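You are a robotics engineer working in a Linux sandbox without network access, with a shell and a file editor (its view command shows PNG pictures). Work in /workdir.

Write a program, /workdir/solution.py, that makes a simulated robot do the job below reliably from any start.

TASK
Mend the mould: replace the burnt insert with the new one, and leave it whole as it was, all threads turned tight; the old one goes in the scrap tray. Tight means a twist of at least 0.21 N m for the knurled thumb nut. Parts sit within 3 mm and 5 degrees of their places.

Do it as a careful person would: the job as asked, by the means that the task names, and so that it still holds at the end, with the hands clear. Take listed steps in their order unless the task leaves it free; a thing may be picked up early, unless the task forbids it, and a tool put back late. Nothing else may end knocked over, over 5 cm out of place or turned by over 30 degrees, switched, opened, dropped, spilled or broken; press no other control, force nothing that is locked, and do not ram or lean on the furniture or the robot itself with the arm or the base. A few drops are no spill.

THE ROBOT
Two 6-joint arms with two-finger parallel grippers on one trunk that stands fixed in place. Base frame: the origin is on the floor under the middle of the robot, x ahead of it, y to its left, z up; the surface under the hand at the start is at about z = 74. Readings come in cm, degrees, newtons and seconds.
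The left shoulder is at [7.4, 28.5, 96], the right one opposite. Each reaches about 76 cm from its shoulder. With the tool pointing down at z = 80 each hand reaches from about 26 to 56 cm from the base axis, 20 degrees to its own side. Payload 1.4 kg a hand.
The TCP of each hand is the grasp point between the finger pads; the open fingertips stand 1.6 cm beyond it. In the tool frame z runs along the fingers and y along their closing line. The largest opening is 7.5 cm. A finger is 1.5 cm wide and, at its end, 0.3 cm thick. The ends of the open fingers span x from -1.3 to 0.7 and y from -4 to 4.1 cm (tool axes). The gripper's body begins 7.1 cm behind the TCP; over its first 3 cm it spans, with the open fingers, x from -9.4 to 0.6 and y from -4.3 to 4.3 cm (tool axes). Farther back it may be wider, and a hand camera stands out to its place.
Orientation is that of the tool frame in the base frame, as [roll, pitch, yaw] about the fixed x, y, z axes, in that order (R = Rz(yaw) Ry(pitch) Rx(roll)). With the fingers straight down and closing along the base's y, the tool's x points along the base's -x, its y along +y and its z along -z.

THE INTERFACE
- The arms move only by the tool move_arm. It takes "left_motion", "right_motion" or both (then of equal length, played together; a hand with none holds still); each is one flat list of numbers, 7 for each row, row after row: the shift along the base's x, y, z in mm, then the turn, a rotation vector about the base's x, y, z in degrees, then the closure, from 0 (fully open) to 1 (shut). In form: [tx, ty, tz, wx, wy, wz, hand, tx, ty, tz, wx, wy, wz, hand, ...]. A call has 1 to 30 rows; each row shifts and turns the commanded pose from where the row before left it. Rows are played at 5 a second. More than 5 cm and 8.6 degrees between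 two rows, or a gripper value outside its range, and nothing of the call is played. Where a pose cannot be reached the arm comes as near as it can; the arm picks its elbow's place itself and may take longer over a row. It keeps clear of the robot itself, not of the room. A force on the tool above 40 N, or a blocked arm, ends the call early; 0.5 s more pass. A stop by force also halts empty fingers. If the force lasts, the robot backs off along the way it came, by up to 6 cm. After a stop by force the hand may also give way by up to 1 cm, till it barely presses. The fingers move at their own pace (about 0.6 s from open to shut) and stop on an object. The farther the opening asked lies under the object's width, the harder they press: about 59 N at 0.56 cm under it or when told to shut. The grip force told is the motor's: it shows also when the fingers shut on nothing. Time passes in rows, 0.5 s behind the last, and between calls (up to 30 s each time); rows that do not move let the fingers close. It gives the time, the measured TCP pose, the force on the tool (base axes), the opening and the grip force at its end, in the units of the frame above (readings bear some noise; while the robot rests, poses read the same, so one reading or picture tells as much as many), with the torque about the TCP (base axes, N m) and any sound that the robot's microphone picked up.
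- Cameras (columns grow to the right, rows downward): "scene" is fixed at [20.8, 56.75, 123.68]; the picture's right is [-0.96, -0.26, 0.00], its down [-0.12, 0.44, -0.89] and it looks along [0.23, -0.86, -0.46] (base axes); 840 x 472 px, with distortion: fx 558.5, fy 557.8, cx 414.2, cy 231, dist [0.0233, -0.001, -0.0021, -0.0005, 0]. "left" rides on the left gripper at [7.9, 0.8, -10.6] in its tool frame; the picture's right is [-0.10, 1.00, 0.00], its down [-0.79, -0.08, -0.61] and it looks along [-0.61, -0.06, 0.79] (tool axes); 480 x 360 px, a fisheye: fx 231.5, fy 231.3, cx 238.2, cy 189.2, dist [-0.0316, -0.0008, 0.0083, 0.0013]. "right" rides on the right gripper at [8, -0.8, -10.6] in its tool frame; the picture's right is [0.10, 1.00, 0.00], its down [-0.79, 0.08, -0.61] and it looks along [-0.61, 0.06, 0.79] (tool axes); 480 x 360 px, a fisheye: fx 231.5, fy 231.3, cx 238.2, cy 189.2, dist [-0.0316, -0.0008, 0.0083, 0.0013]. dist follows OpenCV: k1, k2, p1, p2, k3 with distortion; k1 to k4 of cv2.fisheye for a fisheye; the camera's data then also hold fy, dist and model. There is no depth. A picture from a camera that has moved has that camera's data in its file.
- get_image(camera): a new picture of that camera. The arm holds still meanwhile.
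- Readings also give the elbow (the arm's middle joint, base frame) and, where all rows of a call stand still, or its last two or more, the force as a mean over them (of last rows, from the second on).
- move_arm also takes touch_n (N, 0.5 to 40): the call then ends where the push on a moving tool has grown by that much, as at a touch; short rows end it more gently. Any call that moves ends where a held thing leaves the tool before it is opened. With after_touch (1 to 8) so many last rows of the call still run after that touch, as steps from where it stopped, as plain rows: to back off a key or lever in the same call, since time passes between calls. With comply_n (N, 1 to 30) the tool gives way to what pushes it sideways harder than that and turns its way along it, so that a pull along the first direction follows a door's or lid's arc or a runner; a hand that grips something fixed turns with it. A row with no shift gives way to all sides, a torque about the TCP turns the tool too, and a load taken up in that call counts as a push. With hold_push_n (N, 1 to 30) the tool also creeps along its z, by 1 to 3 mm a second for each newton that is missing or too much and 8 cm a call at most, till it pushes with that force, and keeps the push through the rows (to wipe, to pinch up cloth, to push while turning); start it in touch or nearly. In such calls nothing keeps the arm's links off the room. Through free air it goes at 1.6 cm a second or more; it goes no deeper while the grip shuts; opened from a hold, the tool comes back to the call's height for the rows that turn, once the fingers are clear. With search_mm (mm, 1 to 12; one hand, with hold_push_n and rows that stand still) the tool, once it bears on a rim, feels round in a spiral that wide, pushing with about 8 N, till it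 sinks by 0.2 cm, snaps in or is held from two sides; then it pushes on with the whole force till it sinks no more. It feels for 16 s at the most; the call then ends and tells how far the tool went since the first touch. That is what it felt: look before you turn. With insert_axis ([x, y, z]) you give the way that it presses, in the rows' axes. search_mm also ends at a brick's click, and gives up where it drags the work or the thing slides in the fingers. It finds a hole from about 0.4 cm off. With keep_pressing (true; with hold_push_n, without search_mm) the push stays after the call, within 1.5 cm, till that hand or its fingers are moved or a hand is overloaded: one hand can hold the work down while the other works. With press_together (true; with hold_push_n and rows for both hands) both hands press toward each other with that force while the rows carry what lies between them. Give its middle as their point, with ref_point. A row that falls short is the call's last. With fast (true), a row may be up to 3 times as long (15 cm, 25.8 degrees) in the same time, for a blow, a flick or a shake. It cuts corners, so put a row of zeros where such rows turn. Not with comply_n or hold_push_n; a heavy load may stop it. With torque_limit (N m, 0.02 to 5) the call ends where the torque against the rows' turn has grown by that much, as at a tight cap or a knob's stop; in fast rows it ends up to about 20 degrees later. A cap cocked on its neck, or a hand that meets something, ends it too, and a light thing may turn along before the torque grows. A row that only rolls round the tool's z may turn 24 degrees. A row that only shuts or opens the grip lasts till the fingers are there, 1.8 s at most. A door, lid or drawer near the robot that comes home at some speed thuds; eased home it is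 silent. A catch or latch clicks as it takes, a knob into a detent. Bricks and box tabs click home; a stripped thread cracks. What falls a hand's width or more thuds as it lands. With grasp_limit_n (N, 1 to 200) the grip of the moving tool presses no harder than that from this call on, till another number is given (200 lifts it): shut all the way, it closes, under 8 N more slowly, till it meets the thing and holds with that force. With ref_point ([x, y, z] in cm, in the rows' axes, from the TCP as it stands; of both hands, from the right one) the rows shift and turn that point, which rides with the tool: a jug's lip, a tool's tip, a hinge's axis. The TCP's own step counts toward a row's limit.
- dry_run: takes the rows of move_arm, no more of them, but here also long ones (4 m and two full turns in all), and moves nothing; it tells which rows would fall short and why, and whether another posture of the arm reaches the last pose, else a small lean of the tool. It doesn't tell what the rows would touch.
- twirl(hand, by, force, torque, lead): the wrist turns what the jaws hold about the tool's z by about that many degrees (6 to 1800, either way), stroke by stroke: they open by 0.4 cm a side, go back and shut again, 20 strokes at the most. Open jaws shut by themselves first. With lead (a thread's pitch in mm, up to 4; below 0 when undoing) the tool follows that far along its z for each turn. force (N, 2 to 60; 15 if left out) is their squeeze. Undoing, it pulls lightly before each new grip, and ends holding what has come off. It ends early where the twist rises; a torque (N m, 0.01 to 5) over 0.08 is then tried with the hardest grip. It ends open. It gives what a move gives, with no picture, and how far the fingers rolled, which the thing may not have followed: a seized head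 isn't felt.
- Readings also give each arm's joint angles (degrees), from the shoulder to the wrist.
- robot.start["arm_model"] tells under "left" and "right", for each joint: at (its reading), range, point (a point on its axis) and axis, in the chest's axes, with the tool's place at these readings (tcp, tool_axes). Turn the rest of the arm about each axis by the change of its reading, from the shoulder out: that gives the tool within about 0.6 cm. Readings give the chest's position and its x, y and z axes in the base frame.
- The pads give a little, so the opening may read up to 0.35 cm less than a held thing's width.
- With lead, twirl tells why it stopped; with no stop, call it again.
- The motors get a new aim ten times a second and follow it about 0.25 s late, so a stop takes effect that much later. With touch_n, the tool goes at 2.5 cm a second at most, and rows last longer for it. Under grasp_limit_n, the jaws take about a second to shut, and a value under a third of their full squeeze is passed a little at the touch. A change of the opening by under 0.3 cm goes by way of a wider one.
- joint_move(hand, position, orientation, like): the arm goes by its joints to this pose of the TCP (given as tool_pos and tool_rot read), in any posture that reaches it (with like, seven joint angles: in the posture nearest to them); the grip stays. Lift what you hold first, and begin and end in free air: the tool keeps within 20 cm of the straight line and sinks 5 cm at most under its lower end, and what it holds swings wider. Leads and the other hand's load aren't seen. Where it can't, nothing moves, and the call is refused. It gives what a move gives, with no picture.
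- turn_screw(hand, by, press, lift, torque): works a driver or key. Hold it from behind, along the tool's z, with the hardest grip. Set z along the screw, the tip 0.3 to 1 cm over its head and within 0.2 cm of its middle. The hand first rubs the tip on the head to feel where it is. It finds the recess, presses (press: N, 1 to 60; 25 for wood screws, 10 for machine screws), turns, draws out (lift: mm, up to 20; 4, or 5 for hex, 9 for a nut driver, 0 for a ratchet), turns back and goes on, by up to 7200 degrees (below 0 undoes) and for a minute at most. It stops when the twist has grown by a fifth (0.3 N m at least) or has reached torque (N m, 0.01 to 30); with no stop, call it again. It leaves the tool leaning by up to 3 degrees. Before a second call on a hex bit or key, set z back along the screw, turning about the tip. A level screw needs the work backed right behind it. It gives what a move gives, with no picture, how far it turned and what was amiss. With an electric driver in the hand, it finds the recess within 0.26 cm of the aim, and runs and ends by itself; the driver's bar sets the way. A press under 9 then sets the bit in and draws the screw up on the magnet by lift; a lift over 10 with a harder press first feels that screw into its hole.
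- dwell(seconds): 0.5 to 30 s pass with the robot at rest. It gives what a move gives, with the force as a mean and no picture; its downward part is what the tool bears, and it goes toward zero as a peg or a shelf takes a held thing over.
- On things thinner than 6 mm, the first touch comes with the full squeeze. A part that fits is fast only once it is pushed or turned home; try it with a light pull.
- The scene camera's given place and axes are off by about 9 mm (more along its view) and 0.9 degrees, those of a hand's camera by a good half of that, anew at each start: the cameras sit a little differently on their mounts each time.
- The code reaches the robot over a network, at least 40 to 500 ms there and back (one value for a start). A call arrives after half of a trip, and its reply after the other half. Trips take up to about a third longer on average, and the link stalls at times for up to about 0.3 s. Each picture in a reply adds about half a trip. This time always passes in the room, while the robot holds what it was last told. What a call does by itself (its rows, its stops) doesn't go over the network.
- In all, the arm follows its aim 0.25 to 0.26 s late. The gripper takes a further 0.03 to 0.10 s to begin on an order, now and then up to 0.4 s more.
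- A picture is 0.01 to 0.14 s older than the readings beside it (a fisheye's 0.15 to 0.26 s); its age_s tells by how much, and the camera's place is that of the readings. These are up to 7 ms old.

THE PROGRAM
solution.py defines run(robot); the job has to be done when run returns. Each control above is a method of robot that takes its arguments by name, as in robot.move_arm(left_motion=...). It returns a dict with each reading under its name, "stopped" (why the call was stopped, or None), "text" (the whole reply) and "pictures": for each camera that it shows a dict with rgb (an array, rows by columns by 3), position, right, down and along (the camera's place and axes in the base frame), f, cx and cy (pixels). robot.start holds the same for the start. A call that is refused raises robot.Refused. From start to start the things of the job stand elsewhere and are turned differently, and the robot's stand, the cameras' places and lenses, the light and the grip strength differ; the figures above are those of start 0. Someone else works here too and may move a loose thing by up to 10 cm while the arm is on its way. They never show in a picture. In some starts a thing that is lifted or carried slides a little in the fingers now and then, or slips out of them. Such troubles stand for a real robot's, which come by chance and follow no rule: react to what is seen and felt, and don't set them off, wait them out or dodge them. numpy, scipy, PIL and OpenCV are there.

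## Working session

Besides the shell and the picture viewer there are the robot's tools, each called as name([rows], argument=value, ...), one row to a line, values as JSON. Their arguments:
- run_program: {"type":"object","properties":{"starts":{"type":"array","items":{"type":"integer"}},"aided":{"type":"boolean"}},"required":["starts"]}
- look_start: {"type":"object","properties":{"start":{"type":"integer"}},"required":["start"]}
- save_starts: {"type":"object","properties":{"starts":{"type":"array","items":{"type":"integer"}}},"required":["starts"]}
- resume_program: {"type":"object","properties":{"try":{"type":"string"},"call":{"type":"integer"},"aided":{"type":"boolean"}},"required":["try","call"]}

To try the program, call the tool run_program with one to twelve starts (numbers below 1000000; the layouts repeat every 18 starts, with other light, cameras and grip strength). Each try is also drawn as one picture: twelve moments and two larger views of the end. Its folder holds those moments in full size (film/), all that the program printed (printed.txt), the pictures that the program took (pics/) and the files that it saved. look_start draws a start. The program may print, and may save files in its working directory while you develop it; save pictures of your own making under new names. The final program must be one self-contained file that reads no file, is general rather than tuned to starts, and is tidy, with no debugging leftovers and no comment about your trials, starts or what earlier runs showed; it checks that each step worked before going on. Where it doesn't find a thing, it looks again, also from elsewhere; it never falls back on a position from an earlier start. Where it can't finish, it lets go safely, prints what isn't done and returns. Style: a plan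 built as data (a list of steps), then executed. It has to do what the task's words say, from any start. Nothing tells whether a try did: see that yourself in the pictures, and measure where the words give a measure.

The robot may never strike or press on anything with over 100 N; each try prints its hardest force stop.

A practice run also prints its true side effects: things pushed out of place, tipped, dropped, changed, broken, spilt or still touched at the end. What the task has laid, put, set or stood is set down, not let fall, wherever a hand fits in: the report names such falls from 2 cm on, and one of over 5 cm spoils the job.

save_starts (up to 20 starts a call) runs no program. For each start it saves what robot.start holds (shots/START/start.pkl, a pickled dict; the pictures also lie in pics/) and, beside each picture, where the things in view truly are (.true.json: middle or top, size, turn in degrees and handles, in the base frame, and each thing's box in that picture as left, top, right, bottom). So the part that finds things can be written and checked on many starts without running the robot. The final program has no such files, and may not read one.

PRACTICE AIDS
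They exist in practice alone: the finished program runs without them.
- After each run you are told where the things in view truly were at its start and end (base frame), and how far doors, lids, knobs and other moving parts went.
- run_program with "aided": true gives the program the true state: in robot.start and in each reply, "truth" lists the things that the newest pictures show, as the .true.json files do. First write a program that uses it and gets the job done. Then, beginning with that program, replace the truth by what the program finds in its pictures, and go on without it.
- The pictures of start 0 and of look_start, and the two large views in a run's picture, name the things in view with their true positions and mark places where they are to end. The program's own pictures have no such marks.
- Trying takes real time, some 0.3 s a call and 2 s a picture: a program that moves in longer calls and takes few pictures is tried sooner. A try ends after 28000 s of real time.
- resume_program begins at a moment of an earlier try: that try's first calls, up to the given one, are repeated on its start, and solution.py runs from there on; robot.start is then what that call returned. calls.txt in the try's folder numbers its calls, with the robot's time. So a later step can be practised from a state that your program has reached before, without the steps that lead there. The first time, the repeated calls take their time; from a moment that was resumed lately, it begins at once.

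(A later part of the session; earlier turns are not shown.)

```bash
cd /workdir/dev; cat src/60_moves.py
```

```text
# ---------------------------------------------------------------- handling

Leg = namedtuple("Leg", "cost arm source grip goal")
Swing = namedtuple("Swing", "arm grip low high")
HOVER, PLAY, SQUEEZE = 3.2, 1.5, 0.8


class Worker:
    """Looks at the bench, and moves things on it with either arm."""

    def __init__(self, robot):
        self.link = Link(robot)
        self.arms = [Arm(self.link, side) for side in ("right", "left")]
        self.scene = Scene()

    # ---- looking

    def look(self, arm):
        """Take a picture and learn from it: the arm's true pose, its hold, the table, loose things."""
        scene, view = self.scene, arm.view()
        if arm.load:
            view.hold_seen = scene.measure_hold(view, arm)
            arm.load.pose = arm.tool @ arm.hold
        if scene.mould.pose is None:
            fit = scene.find_mould(view)
            if fit:
                place = fit.pose[:3, 3] + 0.0
                level = shift(*arm.tool[:3, 3]) @ pose(axes=(spin(heading(fit.pose)) @ inverse(fit.pose))[:3, :3])
                place = apply(level, place - arm.tool[:3, 3])
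                scene.set_mould(shift(place[0], place[1], TABLE_Z) @ spin(heading(fit.pose)))
        else:
            fit = scene.sight_mould(view)
        view.sure = fit is not None
        if fit:
            tool = scene.mould.pose @ inverse(fit.pose) @ arm.tool
            lever = np.eye(6)
            lever[:3, 3:] = np.cross(np.eye(3), tool[:3, 3] - scene.mould.pose[:3, 3]).T * RAD
            arm.misreading.learn(arm.joints, gap(arm.reading, tool), 4 * lever @ fit.spread @ lever.T)
            view.eye = arm.tool @ arm.mount
            if arm.load:
                arm.load.pose = arm.tool @ arm.hold
            if scene.burnt.home is None:
                scene.spot_burnt(view)
        if len(arm.misreading.seen) > 0:
            scene.keep_track(view, arm.load)
            scene.map_table(view, arm.load)
        return view

    def tour(self, arm, enough):
        """Look from above at the arm's side of the bench till enough() holds."""
        self.make_way(arm)
        arm.play([FULL_OPENING])
        for x, y, yaw, tilt in ((44, 12, 20, 8), (34, 8, 15, -5), (28, 30, 0, -12), (42, 44, 0, 0), (52, 28, 0, 15)):
            self.travel(arm, shift(x, y * arm.outward, TABLE_Z + 22) @ hand_down(-yaw * arm.outward, tilt))
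            self.look(arm)
            if enough():
                return True
        return False

    def find(self, thing):
        if thing.pose is None and not any(self.tour(arm, lambda: thing.pose is not None) for arm in self.arms):
            raise Trouble(f"the {thing.name} is nowhere to be seen")

    # ---- moving the arms

    def travel(self, arm, goal):
        """Go to a pose on a way that keeps the hand and its load above everything."""
        start = arm.tool
        yaws = [arm.chain.bearing(frame) + arm.chain.roll(frame) for frame in (start, goal)]
        first, last = (spin(-yaw)[:3, :3] @ frame[:3, :3] for yaw, frame in zip(yaws, (start, goal)))
        tilting, way = rotvec(last @ first.T), goal[:3, 3] - start[:3, 3]
        count = int(max(norm(way) / 1.0, (abs(yaws[1] - yaws[0]) + norm(tilting)) / 2.5, 1))
        share = np.linspace(0, 1, count + 1)[:, None]
        path = shift(*(start[:3, 3] + share * way).T) @ spin(yaws[0] + share[:, 0] * (yaws[1] - yaws[0])) @ pose(
            axes=rot(share * tilting) @ first)
        points = hand_points(arm.opening)
        if arm.load:
            points = np.vstack([points, apply(arm.hold, arm.load.shape.points)])
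        if self.scene.bare.any():
            room = self.scene.heights([arm.load], 1.5, 3.5).headroom(apply(path, points))
            top = min((path[:, 2, 3] - room).max() + 1.6, TABLE_Z + 22)
            path[:, 2, 3] = np.maximum(path[:, 2, 3], top)
        aims = arm.aims([*path[:-1:2 if arm.load else 3], path[-1], goal])
        arm.move(aims, 2.2 if arm.load else 3.5)

    def rise(self, arm, height, pace=1.0):
        arm.move([shift(z=height) @ arm.aim], pace)

    def rest(self, arm):
        goal = shift(27, 34 * arm.outward, TABLE_Z + 24) @ hand_down()
        if norm(gap(arm.tool, goal)[:3]) > 4:
            self.travel(arm, goal)

    def make_way(self, arm):
        for other in self.arms:
            if other is not arm:
                self.rest(other)

    # ---- choosing hands, grips and places

    def effort(self, arm, thing, frames, grips):
        """How awkward each grip is with the thing at each frame; infinite where it cannot be done."""
        tools = combined(frames, grips)
        effort = np.full(len(tools), np.inf)
        heights = self.scene.heights([thing], 0.25)
        room = heights.headroom(apply(tools, hand_points(thing.shape.width + PLAY)))
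        free = np.flatnonzero((room > 0.1) & (lean(tools) > 120))
        if len(free):
            slack = np.minimum(arm.slack(tools[free]), arm.slack(shift(z=HOVER + 1) @ tools[free]) + 1)
            tilt = -np.degrees(np.arcsin(tools[free, 2, 0]))
            effort[free] = np.where(slack > 3, np.maximum(16 - slack, 0) + 0.15 * np.abs(tilt - 8), np.inf)
        return effort.reshape(-1, len(grips))

    def parking(self, thing, near, yaws, count=40):
        """Bare places on the table for a thing, with the cost of each: roomy and near is best."""
        places = shift(*grid(np.arange(26, 60, 2), np.arange(-50, 41, 2)).T, TABLE_Z)
        frames = combined(places, spin(np.array(yaws, float)))
        room = self.scene.heights([thing], 0).elbowroom(apply(frames, thing.shape.points))
        cost = 0.25 * norm(frames[:, :2, 3] - near[:2, 3]) + 2.5 * np.maximum(4.5 - room, 0)
        order = [i for i in np.argsort(cost) if room[i] > 1.2][:count * len(yaws)]
        return frames[order], cost[order]

    def route(self, thing, goals, costs=0.0, arms=None, grips=None):
        """The next leg that takes a thing to one of the goals: straight there, or else to a place on
        the table from which another hand or grip can go on."""
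        shape = thing.shape
        arms, grips = arms or self.arms, shape.grips if grips is None else grips
        sources, turned = thing.pose @ shape.alike, 0.05 * np.abs(heading(shape.alike))

        def best_leg(arms, grips, goals, costs):
            best = Leg(np.inf, None, None, None, None)
            for arm in arms:
                taking = self.effort(arm, thing, sources, grips) + turned[:, None]
                usable = np.flatnonzero(np.isfinite(taking).any(0))
                if len(usable) and len(goals):
                    total = taking.min(0)[usable] + self.effort(arm, thing, goals, grips[usable]) + costs[:, None]
                    goal, grip = np.unravel_index(total.argmin(), total.shape)
                    if total[goal, grip] < best.cost:
                        source = sources[taking[:, usable[grip]].argmin()]
                        best = Leg(total[goal, grip], arm, source, grips[usable[grip]], goals[goal])
            return best

        goals = np.reshape(goals, (-1, 4, 4))
        leg = best_leg(arms, grips, goals, np.zeros(len(goals)) + costs)
        if leg.cost < np.inf:
            return leg, True
        stops, costs = self.parking(thing, (thing.pose + goals[0]) / 2, np.arange(0, 360, 30), 60)
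        costs = costs + np.min([(self.effort(arm, thing, stops, grips) + self.effort(arm, thing, goals, grips).min(0))
                                .min(1) for arm in arms], 0)
        leg = best_leg(self.arms, shape.grips, stops, costs)
        if leg.cost == np.inf:
            raise Trouble(f"no hand can move the {thing.name} from where it is")
        return leg, False

    # ---- taking and putting

    def approach(self, arm, thing, grip):
        """Bring the open fingers round a thing, looking at it from just above first."""
        self.make_way(arm)
        arm.play([thing.shape.width + PLAY])
        planned = thing.pose
        self.travel(arm, shift(z=HOVER) @ planned @ grip)
        for attempt in range(5):
            if attempt:
                arm.settle(shift(z=HOVER) @ thing.pose @ grip)
            view = self.look(arm)
            if not thing.fitted:
                if not self.scene.locate(view, thing):
                    thing.pose = None
                    raise Trouble(f"the {thing.name} is not where it was")
                alike = thing.pose @ thing.shape.alike
                if thing.shape is NUT:
                    alike = thing.pose @ spin(heading(inverse(thing.pose) @ planned))[None]
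                change = gap(planned, alike)
                thing.pose, change = alike[norm(change[:, 3:]).argmin()], change[norm(change[:, 3:]).argmin()]
                if norm(change[:3]) > 2.5 or norm(change[3:]) > 15:
                    raise Trouble(f"the {thing.name} has been moved")
            miss = gap(arm.tool, shift(z=HOVER) @ thing.pose @ grip)
            if attempt and norm(miss[:2]) < 0.18 and norm(miss[3:]) < 1.0:
                break
        down = arm.aims(shift(z=np.linspace(HOVER, 0, 9)) @ thing.pose @ grip)
        arm.move([*down, *nudged(down[-1], circling(0.3, 6, 4))], 0.6)
        miss = gap(arm.tool, thing.pose @ grip)
        if norm(miss[:3]) > 0.6:
            raise Trouble(f"the fingers met something on the way down to the {thing.name}")

    def clasp(self, arm, thing):
        arm.move([thing.shape.width - SQUEEZE])
        if abs(arm.width + 0.1 - thing.shape.width) > 0.4:
            raise Trouble(f"the fingers did not close on the {thing.name}")

    def lift(self, arm, thing, grip, height):
        """Draw the clasped thing straight up. False, and back down, if it stays where it is."""
        arm.load, arm.hold, level = thing, inverse(grip), arm.reading[2, 3]
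        up = arm.aims(shift(z=np.linspace(0, height, 7)) @ thing.pose @ grip)
        arm.move([*nudged(up, circling(0.15, 6, 4)), *nudged(up[-1], circling(0.25, 4, 4))], 0.8)
        if arm.reading[2, 3] - level < 0.4 * height:
            arm.move(up[:1], 0.8)
            arm.load = None
            return False
        thing.fitted = False
        self.look(arm)
        return True

    def take(self, arm, thing, grip):
        self.approach(arm, thing, grip)
        self.clasp(arm, thing)
        if not self.lift(arm, thing, grip, 3.6 if thing.fitted else 2.6):
            raise Trouble(f"the {thing.name} does not come up")

    def lower(self, arm, goal, radius=0.3, rows=6, per_turn=4):
        """Lower the load towards its pose goal, circling, till it bears. Tells how high it stays."""
        height = gap(goal, arm.tool @ arm.hold)[2]
        while True:
            levels = np.maximum(height - 0.3 * np.arange(1, rows + 2), height - 0.75)
            steps = circling(radius, rows, per_turn)
            steps[:, 5] = 1.5 * radius * np.sin(np.linspace(0, 2 * np.pi * rows / (1.6 * per_turn), rows + 1))
            steps[-1, 5] = 0
            arm.move(nudged(arm.aims(shift(z=levels) @ goal @ inverse(arm.hold)), steps), 0.8)
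            before, height = height, gap(goal, arm.tool @ arm.hold)[2]
            if before - height < 0.3 or height < -1.5:
                return height

    def let_go(self, arm):
        thing, arm.load = arm.load, None
        thing.pose = arm.tool @ arm.hold
        eased = nudged(arm.reading, arm.lead * (1, 1, 0, 1, 1, 1))
        arm.move([eased, thing.shape.width + PLAY, shift(z=HOVER) @ eased], 1.0)
        return self.look(arm)

    def set_down(self, arm, goal):
        """Stand the load on the table or in the tray."""
        thing, on_table = arm.load, abs(goal[2, 3] - TABLE_Z) < 1e-6
        self.travel(arm, shift(z=4.5) @ goal @ inverse(arm.hold))
        view = self.look(arm)
        if on_table and not self.scene.vacant(view, thing, goal):
            raise Trouble(f"the place for the {thing.name} is taken")
        arm.move(arm.aims(shift(z=1.0) @ goal @ inverse(arm.hold)), 0.8)
        if self.lower(arm, goal, 0.1, 3) > 1.0:
            self.rise(arm, 2.0)
            raise Trouble(f"something is in the way under the {thing.name}")
        self.scene.locate(self.let_go(arm), thing)

    def seat(self, arm, goal, entry):
        """Work the load into its place; entry is how much higher it stays if it misses that."""
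        thing = arm.load
        self.travel(arm, shift(z=entry + 1.6) @ goal @ inverse(arm.hold))
        self.look(arm)
        for attempt in range(4):
            for _ in range(4):
                arm.settle(shift(z=entry + 0.55) @ goal @ inverse(arm.hold), 0.08)
                view = self.look(arm)
                miss = gap(thing.pose, shift(z=entry + 0.55) @ goal)
                if norm(miss[:2]) < 0.1 and norm(miss[3:]) < 0.7:
                    break
            if not (view.sure and view.hold_seen):
                raise Trouble(f"the {thing.name} cannot be seen well enough in the fingers")
            for radius, rows, per_turn in ((0.3, 6, 4), (0.45, 20, 7), (0.7, 28, 8)):
                if self.lower(arm, goal, radius, rows, per_turn) < 0.15 + 0.1 * entry:
                    self.look(arm)
                    miss = gap(goal, thing.pose)
                    if norm(miss[:2]) < 0.25 and miss[2] < 0.15 + 0.05 * entry:
                        return
            arm.move(arm.aims(shift(z=entry + 0.8) @ goal @ inverse(arm.hold)), 0.6)
        raise Trouble(f"the {thing.name} does not go into its place")

    def fetch(self, thing, goals, costs=0.0, arms=None, grips=None):
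        """Get a thing into a hand that can take it to one of the goals. Gives that leg."""
        for _ in range(4):
            self.find(thing)
            leg, direct = self.route(thing, goals, costs, arms, grips)
            thing.pose = leg.source
            self.take(leg.arm, thing, leg.grip)
            if direct:
                return leg
            self.set_down(leg.arm, leg.goal)
        raise Trouble(f"the {thing.name} cannot be brought within reach")

    def park(self, arm):
        """Stand the load on a bare place nearby."""
        thing = arm.load
        yaws = heading(arm.tool @ arm.hold) + span(90, 15)
        frames, costs = self.parking(thing, arm.tool, yaws)
        costs = costs + self.effort(arm, thing, frames, inverse(arm.hold)[None])[:, 0]
        costs += 0.02 * np.abs(wrap(heading(frames) - yaws.mean()))
        if not np.isfinite(costs).any():
            raise Trouble(f"there is no room for the {thing.name}")
        self.set_down(arm, frames[costs.argmin()])

    def recover(self):
        """After a trouble: set down what is held, open the fingers and get them clear."""
        for arm in self.arms:
            for _ in range(3):
                try:
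                    if arm.load and not arm.load.fitted:
                        self.park(arm)
                    elif arm.tool[2, 3] < TABLE_Z + 12:
                        arm.load = None
                        eased = nudged(arm.reading, arm.lead)
                        arm.move([eased, max(arm.opening, arm.width + 1.0), shift(z=HOVER) @ eased], 1.0)
                    break
                except Trouble as trouble:
                    print(f"While getting clear: {trouble}.")
```

```bash
cd /workdir/dev; cat src/70_job.py; cat x_dev.py
```

```text
# ---------------------------------------------------------------- the job

RUNNING_TORQUE, TIGHT_TORQUE = 0.2, 0.4


class Mender(Worker):
    """The steps of the job. Each looks at how things stand, so it can be run again after a trouble,
    and raises Trouble unless it has seen that it worked."""

    def survey(self):
        scene = self.scene
        for arm in self.arms[::-1]:
            self.rest(arm)
        for arm in self.arms:
            for y, tilt in ((34, -15), (24, -20), (40, -8)):
                self.travel(arm, shift(27, y * arm.outward, TABLE_Z + 18) @ hand_down(0, tilt))
                if arm.calibrate():
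                    break
            self.rest(arm)
        for arm in self.arms:
            self.tour(arm, lambda: False)
        for thing in (scene.mould, scene.burnt, scene.spare, scene.tray):
            self.find(thing)

    def swing_for(self, nut):
        """The hand and grip that give the longest strokes round a nut's stud, and their ends."""
        home, yaws, best = self.scene.mould.pose @ nut.home, span(180, 5), (0, None)
        for arm in self.arms:
            middle = arm.chain.bearing(home) - heading(home)
            frames = home @ spin(middle + yaws)
            free = np.isfinite(self.effort(arm, nut, shift(z=0.8) @ frames, NUT.grips))
            for grip, usable in zip(NUT.grips, free.T):
                runs = [list(run) for ok, run in itertools.groupby(range(len(yaws)), lambda i: usable[i]) if ok]
                low, high = yaws[max(runs, key=len)][[0, -1]] + (5, -5) if runs else (0, 0)
                low, high = max(low, (low + high) / 2 - 100), min(high, (low + high) / 2 + 100)
                merit = high - low - (180 - lean(grip)) - 0.3 * norm(home[:2, 3] - arm.chain.points[0, :2])
                if merit > best[0]:
                    best = merit, Swing(arm, grip, middle + low, middle + high)
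        if best[1] is None:
            raise Trouble(f"no hand can turn the {nut.name}")
        return best[1]

    def on_stud(self, nut, yaw, rise):
        return self.scene.mould.pose @ nut.home @ shift(z=rise) @ spin(yaw)

    def stroke(self, nut, swing, start, end, rise, follow=True, step=12):
        """The aims of a stroke round the stud, which rises with the thread if it is to follow it."""
        yaws = np.linspace(start, end, int(abs(end - start) / step) + 2)
        rises = rise + (yaws - start) / 360 * PITCH * follow
        return swing.arm.aims(self.on_stud(nut, yaws, rises) @ swing.grip)

    def yaw_on_stud(self, nut, swing):
        middle = (swing.low + swing.high) / 2
        return middle + heading(inverse(self.on_stud(nut, middle, 0)) @ swing.arm.tool @ inverse(swing.grip))

    def study(self, nut, swing, yaws):
        """Look at the mould from along the stroke, so that the hand will keep to the stud's axis.
        Gives the views."""
        views = []
        for yaw in yaws:
            self.travel(swing.arm, self.on_stud(nut, yaw, HOVER + THREAD_LENGTH) @ swing.grip)
            views.append(self.look(swing.arm))
        return views

    def check_nut(self, nut, views):
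        """How high the nut stands on its stud. Three views that miss it mean that it is gone."""
        steps = [step for step in (self.scene.measure_rise(view, nut) for view in views) if step is not None]
        if not steps:
            if len(views) > 2:
                nut.pose, nut.fitted = None, False
            raise Trouble(f"the {nut.name} is not seen on its stud")
        rise = np.median(steps, 0)[2]
        self.scene.put_home(nut, rise)
        return rise

    def reach_for(self, nut, swing, start, end):
        """Bring the fingers round a nut on its stud, at the start of a stroke. Gives its rise."""
        self.make_way(swing.arm)
        swing.arm.move([NUT.width + PLAY])
        rise = self.check_nut(nut, self.study(nut, swing, (end, (start + end) / 2, start)))
        nut.pose = self.on_stud(nut, start, rise)
        self.approach(swing.arm, nut, swing.grip)
        return rise

    def swing_back(self, nut, swing, start, end, rise):
        back = self.stroke(nut, swing, start, end, rise, False, 16)
        swing.arm.move([back[0], NUT.width + 1.1, *back[1:], *nudged(back[-1], circling(0.3, 4, 4))], 1.5, 17, fast=True)

    def unscrew(self, name):
        nut = self.scene.named(name)
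        if not nut.fitted:
            return self.find(nut)
        swing = self.swing_for(nut)
        arm, grip, low, high = swing
        rise = self.reach_for(nut, swing, low, high)
        for count in range(int(12 * 360 / (high - low))):
            self.clasp(arm, nut)
            arm.move(self.stroke(nut, swing, low, high, rise + 0.1, step=15), 1.0, 16, fast=True)
            rise = min(rise + (high - low) / 360 * PITCH, THREAD_LENGTH)
            nut.pose = self.on_stud(nut, high, rise)
            if rise > THREAD_LENGTH - 0.16 and self.lift(arm, nut, grip, 2.4):
                return self.park(arm)
            self.swing_back(nut, swing, high, low, rise)
            if count % 3 == 2:
                rise = max(rise, self.check_nut(nut, [self.look(arm)]))
        raise Trouble(f"the {nut.name} does not come off")

    def lay_aside(self, name):
        thing = self.scene.named(name)
        if not thing.fitted:
            return self.find(thing)
        frames, costs = self.parking(thing, thing.pose, heading(thing.pose) + span(60, 15))
        leg = self.fetch(thing, frames, costs + 0.05 * np.abs(wrap(heading(frames) - heading(thing.pose))))
        self.set_down(leg.arm, leg.goal)

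    def scrap(self, name):
        thing, tray = self.scene.named(name), self.scene.tray

        def in_tray():
            place = apply(inverse(tray.pose) @ thing.pose, thing.shape.middle)
            return np.abs(place[:2]).max() < 4.7 and place[2] < 3.3

        def places():
            x, y, yaw = grid(span(2, 1), span(2, 1), np.arange(0, 360, 15)).T
            inside = np.abs(apply(shift(x, y) @ spin(yaw), thing.shape.points)[..., :2]).max((1, 2)) < 4.5
            return (tray.pose @ shift(x, y, 0.4) @ spin(yaw))[inside], 1.5 * np.hypot(x, y)[inside]

        self.find(tray)
        self.find(thing)
        if not in_tray():
            leg = self.fetch(thing, *places())
            self.travel(leg.arm, shift(z=7) @ leg.goal @ inverse(leg.arm.hold))
            if not self.scene.locate(self.look(leg.arm), tray):
                raise Trouble("the scrap tray is not where it was")
            frames, costs = places()
            costs = costs + self.effort(leg.arm, thing, frames, inverse(leg.arm.hold)[None])[:, 0]
            costs += 0.05 * np.abs(wrap(heading(frames) - heading(leg.goal)))
            if not np.isfinite(costs).any():
                raise Trouble("the scrap tray is out of this hand's reach")
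            self.set_down(leg.arm, frames[costs.argmin()])
        if thing.pose is None or tray.pose is None or not in_tray():
            raise Trouble(f"the {thing.name} is not in the tray")

    def fit(self, name, entry):
        thing = self.scene.named(name)
        if not thing.fitted:
            leg = self.fetch(thing, self.scene.mould.pose @ thing.home)
            self.seat(leg.arm, leg.goal, entry)
            step = self.scene.measure_rise(self.let_go(leg.arm), thing)
            if step is None or step[2] > 0.25 or norm(step[3:]) > 3:
                raise Trouble(f"the {thing.name} does not sit in its place")
            self.scene.put_home(thing)

    def screw_on(self, name):
        nut = self.scene.named(name)
        swing = self.swing_for(nut)
        arm, grip, low, high = swing
        if nut.fitted:
            rise = self.reach_for(nut, swing, high, low)
        else:
            rise = THREAD_LENGTH
            self.fetch(nut, self.on_stud(nut, high, rise), arms=[arm], grips=grip[None])
            self.study(nut, swing, (low, (low + high) / 2))
            self.seat(arm, self.on_stud(nut, high, rise), STUD_TIP_Z - NUT_Z - THREAD_LENGTH)
            grip, arm.load = inverse(arm.hold), None
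            self.scene.put_home(nut, rise)
        for count in range(int(12 * 360 / (high - low))):
            self.clasp(arm, nut)
            press = 0.4 if rise > THREAD_LENGTH - 0.2 else 0.1
            aims = self.stroke(nut, swing._replace(grip=grip), high, low, rise - press, step=10)
            stopped = arm.play(aims, 0.8, 11, fast=True, torque_limit=RUNNING_TORQUE)
            yaw, grip = self.yaw_on_stud(nut, swing), swing.grip
            rise = max(rise - (high - yaw) / 360 * PITCH, 0)
            if stopped:
                aims = self.stroke(nut, swing, yaw, max(yaw - 40, low), rise, step=3)
                arm.play(aims, 0.8, 3.1, torque_limit=TIGHT_TORQUE)
                twist, yaw = arm.read("wrist_torque") @ arm.tool[:3, 2], self.yaw_on_stud(nut, swing)
            self.swing_back(nut, swing, yaw, high, rise)
            if stopped or count < 2 or count % 3 == 1:
                rise = self.check_nut(nut, [self.look(arm)])
            if stopped and rise < 0.15 and abs(twist) > 0.33:
                return self.rise(arm, HOVER)
        raise Trouble(f"the {nut.name} does not get tight")

    def withdraw(self):
        for arm in self.arms:
            self.rest(arm)


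Step = namedtuple("Step", "aim action arguments")
PLAN = [
    Step("find the mould, the new insert and the tray", Mender.survey, ()),
    Step("take off the right nut", Mender.unscrew, ("right nut",)),
    Step("take off the left nut", Mender.unscrew, ("left nut",)),
    Step("lift off the clamp bar", Mender.lay_aside, ("clamp bar",)),
    Step("put the burnt insert in the scrap tray", Mender.scrap, ("burnt insert",)),
    Step("fit the new insert", Mender.fit, ("new insert", BLOCK_Z - SEAT_Z)),
    Step("put the clamp bar back", Mender.fit, ("clamp bar", STUD_TIP_Z - BAR_Z)),
    Step("screw the left nut tight", Mender.screw_on, ("left nut",)),
    Step("screw the right nut tight", Mender.screw_on, ("right nut",)),
    Step("take the hands away", Mender.withdraw, ()),
]
ATTEMPTS = 6


def carry_out(mender, step):
    for _ in range(ATTEMPTS):
        try:
            step.action(mender, *step.arguments)
            return True
        except Trouble as trouble:
            print(f"Trying to {step.aim}: {trouble}.")
            mender.recover()
    return False


def run(robot):
    mender = Mender(robot)
    for number, step in enumerate(PLAN):
        if not carry_out(mender, step):
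            print("Not done: " + "; ".join(left.aim for left in PLAN[number:-1]) + ".")
            carry_out(mender, PLAN[-1])
            return
    print("The mould is mended.")
# ---- development only: tracing, logging, resuming
import pickle,time,json,os,traceback,copy
np.set_printoptions(precision=2,suppress=True,linewidth=220)
DEV=dict(log=[],truth={},m=None,f=None,depth=0,n=0)
def tr(*a):
    m=DEV['m']
    if DEV['f']: print(f"{m.link.reply['time_s']:6.1f} c{DEV['n']}",'  '*DEV['depth']+' '.join(str(x) for x in a),file=DEV['f'],flush=True)
def dev_truth(thing):
    names={'right nut':'knurled thumb nut','left nut':'knurled thumb nut','new insert':'insert'}
    c=[t for t in DEV['truth'] if t['name']==names.get(thing.name,thing.name)]
    if not c or thing.pose is None: return ''
    sc=DEV['m'].scene; back=DEV.get('M',np.eye(4))@inverse(sc.mould.pose) if 'M' in DEV else np.eye(4)
    p=apply(back@thing.pose,thing.shape.middle); t=min(c,key=lambda t:norm(p-t['centre']))
    return f"[{thing.name} true {t['centre']} yaw {t['yaw']} tilt {t['tilt']} est-true {p-t['centre']} lean {lean(thing.pose):.1f}]"
_call=Link.call
def _logged(self,control,**k):
    o=_call(self,control,**k); DEV['log'].append((control,k,{a:b for a,b in o.items() if a!='pictures'})); DEV['n']+=1
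    if o.get('truth'): DEV['truth']=o['truth']
    ex=[l for l in o['text'].split('\n') if l and not l.startswith(('stops so far','left_','right_','chest','time_s','left joints','right joints','picture'))] if control!='get_image' else []
    if ex: tr('  !!',ex)
    return o
Link.call=_logged
def traced(cls,name,after=None,before=None):
    f=getattr(cls,name)
    def g(self,*a,**k):
        if before: tr(name,before(self,*a,**k)); DEV['depth']+=1
        try: r=f(self,*a,**k)
        finally:
            if before: DEV['depth']-=1
        if after:
            s=after(self,r,*a,**k)
            if s: tr(name,'->',s)
        return r
    setattr(cls,name,g)
def fs(f): return 'None' if f is None else f"{f.share:.2f}/{f.count}"
def pz(T): return f"{T[:3,3]} yaw {heading(T):.0f} tilt {-np.degrees(np.arcsin(T[2,0])):.0f}"
for n in('sight_mould','find_mould'):
    def keep(s,r,*a): DEV['fit']=r
    traced(Scene,n,keep)
def _bf(s,r,view,thing,*a): DEV['bf']=DEV.get('bf','')+f" {thing.name}:{fs(r)}"
traced(Scene,'best_fit',_bf)
_look=Worker.look
def look(self,arm):
    T,h=arm.tool,arm.hold; DEV['bf']=''; t=time.process_time(); v=_look(self,arm)
    DEV.setdefault('views',{})[DEV['n']]=(v.eye,[(x.name,x.pose) for x in self.scene.things()])
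    tr('look',arm.side[0],pz(arm.tool),fs(DEV.get('fit')),gap(T,arm.tool),*(['hold',v.hold_seen,gap(h,arm.hold),dev_truth(arm.load)] if arm.load else []),DEV['bf'],f"{time.process_time()-t:.1f}s"); DEV['bf']=''
    return v
Worker.look=look
def _loc(s,r,view,thing):
    b,DEV['bf']=DEV['bf'],''
    return f"{r} {b} {dev_truth(thing)}" if r or b else ''
traced(Scene,'locate',_loc)
traced(Scene,'measure_rise',lambda s,r,view,thing:f"{r} {DEV['bf']} {dev_truth(thing)}")
traced(Arm,'settle',lambda s,r,goal,*a:f"miss {gap(s.tool,goal)} lead {s.lead}")
traced(Arm,'calibrate',lambda s,r:f"{r} {s.mount[:3,3]}")
traced(Worker,'route',lambda s,r,thing,*a:f"{thing.name} {r[0].arm.side} cost {r[0].cost:.1f} direct {r[1]} from {pz(r[0].source@r[0].grip)} to {pz(r[0].goal@r[0].grip)}")
traced(Worker,'lower',lambda s,r,arm,goal,*a:f"{a} {r:.2f} off {gap(goal,arm.tool@arm.hold)} F {arm.read('contact_force')}")
traced(Worker,'lift',lambda s,r,arm,thing,*a:f"{r} {dev_truth(thing)}")
traced(Worker,'clasp',lambda s,r,arm,thing:f"w {arm.width} {arm.read('grip_force')}N {dev_truth(thing)}")
traced(Worker,'approach',lambda s,r,arm,thing,grip:f"miss {gap(arm.tool,thing.pose@grip)}",lambda s,arm,thing,grip:thing.name)
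traced(Worker,'set_down',None,lambda s,arm,goal:f"{arm.load.name} {pz(goal)}")
traced(Worker,'seat',None,lambda s,arm,*a:arm.load.name)
traced(Worker,'recover',None,lambda s:'')
traced(Mender,'swing_for',lambda s,r,nut:f"{r.arm.side} tilt {180-lean(r.grip):.0f} {r.low:.0f}..{r.high:.0f}")
def _play(s,r,aims,*a,**k):
    if k.get('fast') or k.get('torque_limit'): return f"lag {gap(s.reading,s.aim)} yaw {heading(s.tool):.0f} z {s.reading[2,3]:.2f} F {s.read('contact_force')} T {s.read('wrist_torque')@s.tool[:3,2]:.2f} w {s.width}"
traced(Arm,'play',_play)
_init=Trouble.__init__
def _tinit(s,*a): _init(s,*a); tr('TROUBLE',*a)
Trouble.__init__=_tinit
def dev_state(m):
    sc=m.scene
    return dict(things={k:([(t.pose,t.fitted,t.home) for t in v] if isinstance(v,list) else (v.pose,v.fitted,v.home)) for k,v in vars(sc).items() if k!='bare'},bare=sc.bare.copy(),
        arms=[(a.mount,a.aim,a.lead,a.opening,list(a.misreading.seen)) for a in m.arms],M=DEV.get('M'))
def dev_restore(m,s):
    sc=m.scene; sc.bare=s['bare']; del sc.inserts[len(s['things']['inserts']):]
    if s.get('M') is not None: DEV['M']=s['M']
    for k,v in s['things'].items():
        for t,x in zip(getattr(sc,k),v) if isinstance(v,list) else [(getattr(sc,k),v)]: t.pose,t.fitted,t.home=x
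    for a,(a.mount,a.aim,a.lead,a.opening,seen) in ((a,x) for a,x in zip(m.arms,s['arms'])):
        if seen: a.misreading.seen=seen[:-1]; a.misreading.learn(*seen[-1])
class Proxy:
    def __init__(s,r,start): s.r=r; s.start=start; s.Refused=r.Refused
    def __getattr__(s,n): return getattr(s.r,n)
def run(robot):
    first,last,start=0,len(PLAN),robot.start; states={}
    cfg=json.load(open('/workdir/dev/cfg.json')); last=cfg.get('last',last)
    if robot.start['time_s']>0:
        start,old=pickle.load(open(f"/workdir/runs/{cfg['from']}/states.pkl",'rb'))
        first=min(old,key=lambda k:abs(old[k][1]-robot.start['time_s'])); m=Mender(Proxy(robot,start)); m.link.reply=robot.start; dev_restore(m,old[first][2]); DEV['n']=old[first][0]
    else:
        m=Mender(robot)
        b=[t for t in start.get('truth',[]) if t['name']=='clamp bar']
        if b: DEV['M']=shift(*b[0]['centre'][:2],74)
    DEV['m']=m; DEV['f']=open('trace.txt','w')
    try:
        for i in range(first,last):
            states[i]=(DEV['n'],m.link.reply['time_s'],dev_state(m)); tr('STEP',i,PLAN[i].aim)
            if not carry_out(m,PLAN[i]): print('FAILED at',PLAN[i].aim); carry_out(m,PLAN[-1]); break
        else: states[last]=(DEV['n'],m.link.reply['time_s'],dev_state(m)); print('done')
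    except Exception: tr(traceback.format_exc()); print(traceback.format_exc()[-400:])
    finally:
        pickle.dump((start,states),open('states.pkl','wb')); pickle.dump((start,DEV['log']),open('log.pkl','wb')); pickle.dump(DEV.get('views'),open('views.pkl','wb'))
```

```bash
cd /workdir/dev; cat src/20_vision.py; cat tv.sh ed.py build.py
```

```text
# ---------------------------------------------------------------- pictures and edge fitting


def line(start, end, count, margin=0.1):
    """Edge samples, one row each: a point and the edge's direction."""
    start, end = np.array(start, float), np.array(end, float)
    share = np.linspace(margin, 1 - margin, count)[:, None] if count > 1 else 0.5
    points = np.atleast_2d(start + (end - start) * share)
    return np.c_[points, np.tile((end - start) / norm(end - start), (count, 1))]


def circle(centre, radius, count):
    angle = np.arange(count) * 2 * np.pi / count
    cos, sin, zero = np.cos(angle), np.sin(angle), np.zeros(count)
    return np.c_[np.c_[cos, sin, zero] * radius + centre, -sin, cos, zero]


def rectangle(x0, x1, y0, y1, z, along_x, along_y):
    corners = [(x0, y0, z), (x1, y0, z), (x1, y1, z), (x0, y1, z)]
    counts = (along_x, along_y) * 2
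    return np.vstack([line(corners[i], corners[(i + 1) % 4], counts[i]) for i in range(4)])


def moved(frame, edges):
    return np.concatenate([apply(frame, edges[:, :3]), edges[:, 3:6] @ flipped(frame[..., :3, :3])], -1)


def behind(points, eye, boxes):
    """Which points are hidden from the eye by boxes (x0, x1, y0, y1, z0, z1)."""
    boxes = np.array(boxes, float)
    way = eye - points
    way = np.where(np.abs(way) < 1e-9, 1e-9, way)[:, None]
    low = (boxes[None, :, 0::2] + 0.03 - points[:, None]) / way
    high = (boxes[None, :, 1::2] - 0.03 - points[:, None]) / way
    enter, leave = np.minimum(low, high).max(2), np.maximum(low, high).min(2)
    return ((enter < leave) & (leave > 0) & (enter < 1)).any(1)


def widened(mask, margin):
    """A mask grown by margin pixels, or shrunk if that is below 0."""
    disc = cv2.getStructuringElement(cv2.MORPH_ELLIPSE, (2 * abs(margin) + 1,) * 2)
    return (cv2.dilate if margin > 0 else cv2.erode)(mask.astype(np.uint8), disc) > 0


def colour_masks(rgb):
    """Which pixels show which material, judged against the colour of the table top."""
    red, green, blue = np.moveaxis(np.log(cv2.GaussianBlur(rgb, (0, 0), 0.8) + 4), -1, 0)
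    tones = np.array([red - green, blue - green, green])
    tan = (tones[0] > 0.05) & (tones[0] < 0.45) & (tones[1] < -0.1) & (tones[1] > -0.5) & (green > 4.2)
    usual = np.median(tones[:, tan], 1) if tan.sum() > 2000 else np.array([0.17, -0.23, 5.0])
    warm, cold, light = tones - usual[:, None, None]
    masks = {"table": (np.abs(warm) < 0.07) & (np.abs(cold) < 0.08) & (light > -0.8),
             "red": warm > 0.55, "blue": (cold > 0.45) & (warm < -0.25), "brass": (cold < -0.12) & (warm < 0.3)}
    plain = ~np.any(list(masks.values()), 0)
    return {**masks, "steel": plain & (light > -1.0) & (cold > 0.05), "soot": plain & (light < -0.45)}


class View:
    """One picture with its lens, its place in the world and the pixels that show the room."""

    def __init__(self, picture):
        self.rgb = np.asarray(picture["rgb"]).astype(np.float32)
        u, _, vt = np.linalg.svd(np.c_[picture["right"], picture["down"], picture["along"]])
        self.eye = pose(picture["position"], u @ vt)
        self.focal = np.array([picture["f"], picture.get("fy", picture["f"])], float)
        self.centre = np.array([picture["cx"], picture["cy"]], float)
        self.lens = np.r_[picture.get("dist", []), np.zeros(5)][:5]
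        self.fisheye = picture.get("model") == "fisheye"
        height, width = self.rgb.shape[:2]
        self.free = np.zeros((height, width), bool)
        self.free[3:-3, 3:-3] = True
        if self.fisheye:
            rows, columns = np.mgrid[:height, :width]
            radius = np.hypot(columns - self.centre[0], rows - self.centre[1])
            black = (self.rgb.max(2) < 6) & (radius > 0.85 * self.focal[0])
            rim = np.percentile(radius[black], 2) if black.sum() > 2000 else radius.max()
            self.free &= radius < rim - 6
        self.slopes, self.colours = {}, colour_masks(self.rgb)
        self.sure = self.hold_seen = False

    def project(self, points):
        """Pixels of points given in the camera's axes."""
        x, y, z = np.moveaxis(points, -1, 0)
        k = self.lens
        if self.fisheye:
            radius = np.hypot(x, y) + 1e-9
            angle = np.arctan2(radius, z)
            a2 = np.minimum(angle * angle, 2.0)
            scale = angle * (1 + a2 * (k[0] + a2 * (k[1] + a2 * (k[2] + a2 * k[3])))) / radius
            flat = x * scale, y * scale
        else:
            x, y = x / np.maximum(z, 1e-3), y / np.maximum(z, 1e-3)
            r2 = np.minimum(x * x + y * y, 2.0)
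            scale = 1 + r2 * (k[0] + r2 * (k[1] + r2 * k[4]))
            flat = (x * scale + 2 * k[2] * x * y + k[3] * (r2 + 2 * x * x),
                    y * scale + k[2] * (r2 + 2 * y * y) + 2 * k[3] * x * y)
        return np.stack(flat, -1) * self.focal + self.centre

    def pixels(self, points):
        return self.project(apply(inverse(self.eye), points))

    def on_level(self, at, z):
        """The points at height z that pixels show."""
        rays = np.c_[(at - self.centre) / self.focal, np.ones(len(at))]
        if self.fisheye:
            angle = norm(rays[:, :2]) + 1e-9
            angle_seen = angle.copy()
            for _ in range(5):
                angle = angle_seen / np.polyval([*self.lens[3::-1], 1], np.minimum(angle ** 2, 2.0))
            rays = np.c_[rays[:, :2] * (np.sin(angle) / angle_seen)[:, None], np.cos(angle)]
        rays = rays @ self.eye[:3, :3].T
        return self.eye[:3, 3] + rays * ((z - self.eye[2, 3]) / np.minimum(rays[:, 2], -0.05))[:, None]

    def trace(self, edges):
        """Pixels and unit normals of edge samples given in the world."""
        at = self.pixels(edges[..., :3])
        along = self.pixels(edges[..., :3] + 0.01 * edges[..., 3:6]) - at
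        along /= np.linalg.norm(along, axis=-1, keepdims=True) + 1e-12
        return at, np.stack([along[..., 1], -along[..., 0]], -1)

    def lookup(self, image, at):
        limit = np.array(image.shape[1::-1]) - 1
        whole = np.clip(np.round(at), 0, limit).astype(int)
        return image[whole[..., 1], whole[..., 0]]

    def shows(self, at):
        return self.lookup(self.free, at)

    def cover(self, pieces, margin=0):
        """The pixels of convex pieces, each given by world points."""
        mask = np.zeros(self.free.shape, np.uint8)
        for piece in pieces:
            cv2.fillConvexPoly(mask, cv2.convexHull(np.round(self.pixels(piece)).clip(-2000, 2000).astype(np.int32)), 1)
        return widened(mask, margin)

    def slope(self, blur):
        if blur not in self.slopes:
            soft = cv2.GaussianBlur(np.sqrt(self.rgb + 16) * 20, (0, 0), blur)
            self.slopes[blur] = [cv2.Sobel(soft, -1, *order) * blur / 8 for order in ((1, 0), (0, 1))]
        return self.slopes[blur]

    def support(self, edges, blur, signed=False):
        """How well whole sets of edge samples (sets x samples x 6) lie on edges of the picture."""
        scores = []
        for part in np.array_split(edges, 1 + edges[..., 0].size // 200000):
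            at, normal = self.trace(part)
            dx, dy = (self.lookup(image, at) for image in self.slope(blur))
            across = dx * normal[..., :1] + dy * normal[..., 1:]
            if signed:
                value = np.tanh(across.mean(-1) / 25)
            else:
                along = dx * normal[..., 1:] - dy * normal[..., :1]
                excess = np.linalg.norm(across, axis=-1) - np.linalg.norm(along, axis=-1)
                value = np.tanh(np.maximum(excess, 0) / 20)
            seen = self.shows(at)
            scores.append((value * seen).sum(-1) / (seen.sum(-1) + 0.15 * seen.shape[-1]))
        return np.concatenate(scores)

    def nearest_edges(self, at, normal, reach, signed=False):
        """Distance along each normal to the picture's edge there, and that edge's strength."""
        steps = np.arange(-reach - 1, reach + 1.01, 0.5)
        along = np.c_[-normal[:, 1], normal[:, 0]]
        profile = 0
        for side in (-1, 0, 1):
            spots = (at[:, None] + steps[None, :, None] * normal[:, None] + side * along[:, None])
            profile = profile + cv2.remap(self.rgb, spots.astype(np.float32), None, cv2.INTER_CUBIC) / 3
        change = profile[:, 2:] - profile[:, :-2]
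        change = change.mean(2) * 1.7 if signed else np.linalg.norm(change, axis=2)
        inner = change[:, 1:-1]
        peaks = (inner >= change[:, 2:]) & (inner > change[:, :-2]) & (inner > 0)
        merit = np.sqrt(np.abs(inner)) * peaks * np.exp(-(steps[2:-2] / reach) ** 2)
        best, rows = merit.argmax(1) + 1, np.arange(len(at))
        before, peak, after = (change[rows, best + k] for k in (-1, 0, 1))
        offset = steps[1:-1][best] + 0.25 * (before - after) / np.minimum(before - 2 * peak + after, -1e-6)
        return offset, peak * (merit.max(1) > 0)


class Fit:
    """A pose found in pictures: share is the part of the visible edge samples that agree with it."""

    def __init__(self, frame, share=0.0, count=0, spread=None):
        self.pose, self.share, self.count = frame, share, count
        self.spread = np.eye(6) * 1e4 if spread is None else spread
        self.merit = count * (2 - 1 / share) if share else -np.inf


def fit_edges(sights, start, prior, sigma, reaches=(4, 3, 2, 1.5), signed=False):
    """Pose of a body that lays its edges on those of the pictures.

    sights lists (view, function of the body's pose that gives the visible edge samples in
    body axes); prior and sigma say where the pose is expected and how surely.
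    """
    frame, stiff = start, np.diag(1 / np.array(sigma, float) ** 2)
    for reach in reaches:
        matches, visible = [], 0
        for view, edges_of in sights:
            edges = edges_of(frame)
            at, normal = view.trace(moved(frame, edges))
            seen = view.shows(at)
            if seen.any():
                offset, strength = view.nearest_edges(at[seen], normal[seen], reach, signed)
                found = strength > 6
                goal = at[seen] + offset[:, None] * normal[seen]
                matches.append((view, edges[seen][found, :3], goal[found], normal[seen][found]))
                visible += seen.sum()
        if sum(len(match[1]) for match in matches) < 8:
            return Fit(start)

        def misses(trial):
            return np.concatenate([((view.pixels(apply(trial, points)) - goal) * normal).sum(1)
                                   for view, points, goal, normal in matches])

        for _ in range(3):
            miss = misses(frame)
            slopes = np.array([(misses(trial) - miss) / 1e-3 for trial in nudged(frame, np.eye(6) * 1e-3)]).T
            weight = 1 / (1 + (miss / (0.3 * reach)) ** 2) / 0.6 ** 2
            information = slopes.T @ (slopes * weight[:, None]) + stiff
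            pull = stiff @ gap(frame, prior) - slopes.T @ (miss * weight)
            frame = nudged(frame, np.linalg.solve(information, pull))
    count = int((np.abs(misses(frame)) < 0.8).sum())
    return Fit(frame, count / visible, count, np.linalg.inv(information))


def best_poses(view, edges, poses, blur, keep, signed=False):
    """The few poses under which the edge samples get most support, unlike one another,
    each with that support."""
    placed = moved(poses, edges)
    support, chosen = view.support(placed, blur, signed), []
    for index in np.argsort(-support)[:60 * keep]:
        at = view.pixels(placed[index, :, :3])
        if all(norm(at - other).mean() > 2.5 * blur for other, _ in chosen):
            chosen.append((at, index))
        if len(chosen) == keep:
            break
    return [(support[index], poses[index]) for _, index in chosen]
#!/bin/bash
# tv.sh RUN FROMCALL TOCALL [width]: compact trace
awk -v a=$2 -v b=$3 '{c=substr($2,2)+0; if(c>=a&&c<=b)print}' /workdir/runs/$1/trace.txt | sed -E 's/ +/ /g; s/\[ /[/g; s/ \]/]/g; s/(^|[ [-])0\./\1./g; s/ [0-9.]+s$//; s/\[(left nut|right nut|new insert|burnt insert|clamp bar|scrap tray) true/[T/; s/^ ?[0-9.]+ //' | cut -c1-${4:-200}
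import sys
def rep(f,a,b,n=1):
    p='/workdir/dev/'+f; s=open(p).read()
    assert s.count(a)>=1,(f,a[:60],'missing')
    assert n==0 or s.count(a)==n,(f,a[:60],s.count(a))
    open(p,'w').write(s.replace(a,b))
def between(f,a,b,new):
    p='/workdir/dev/'+f; s=open(p).read()
    i=s.index(a); j=s.index(b,i+1) if b else len(s)
    open(p,'w').write(s[:i]+new+s[j:])
import glob,sys,os
D=os.path.dirname(os.path.abspath(__file__))
def source(): return '\n\n'.join(open(f).read().strip('\n')+'\n' for f in sorted(glob.glob(D+'/src/*.py')))
if __name__=='__main__':
    s=source(); open(D+'/sol.py','w').write(s)
    for f in sys.argv[1:]: s+='\n\n'+open(f).read()
    open(D+'/../solution.py','w').write(s)
```

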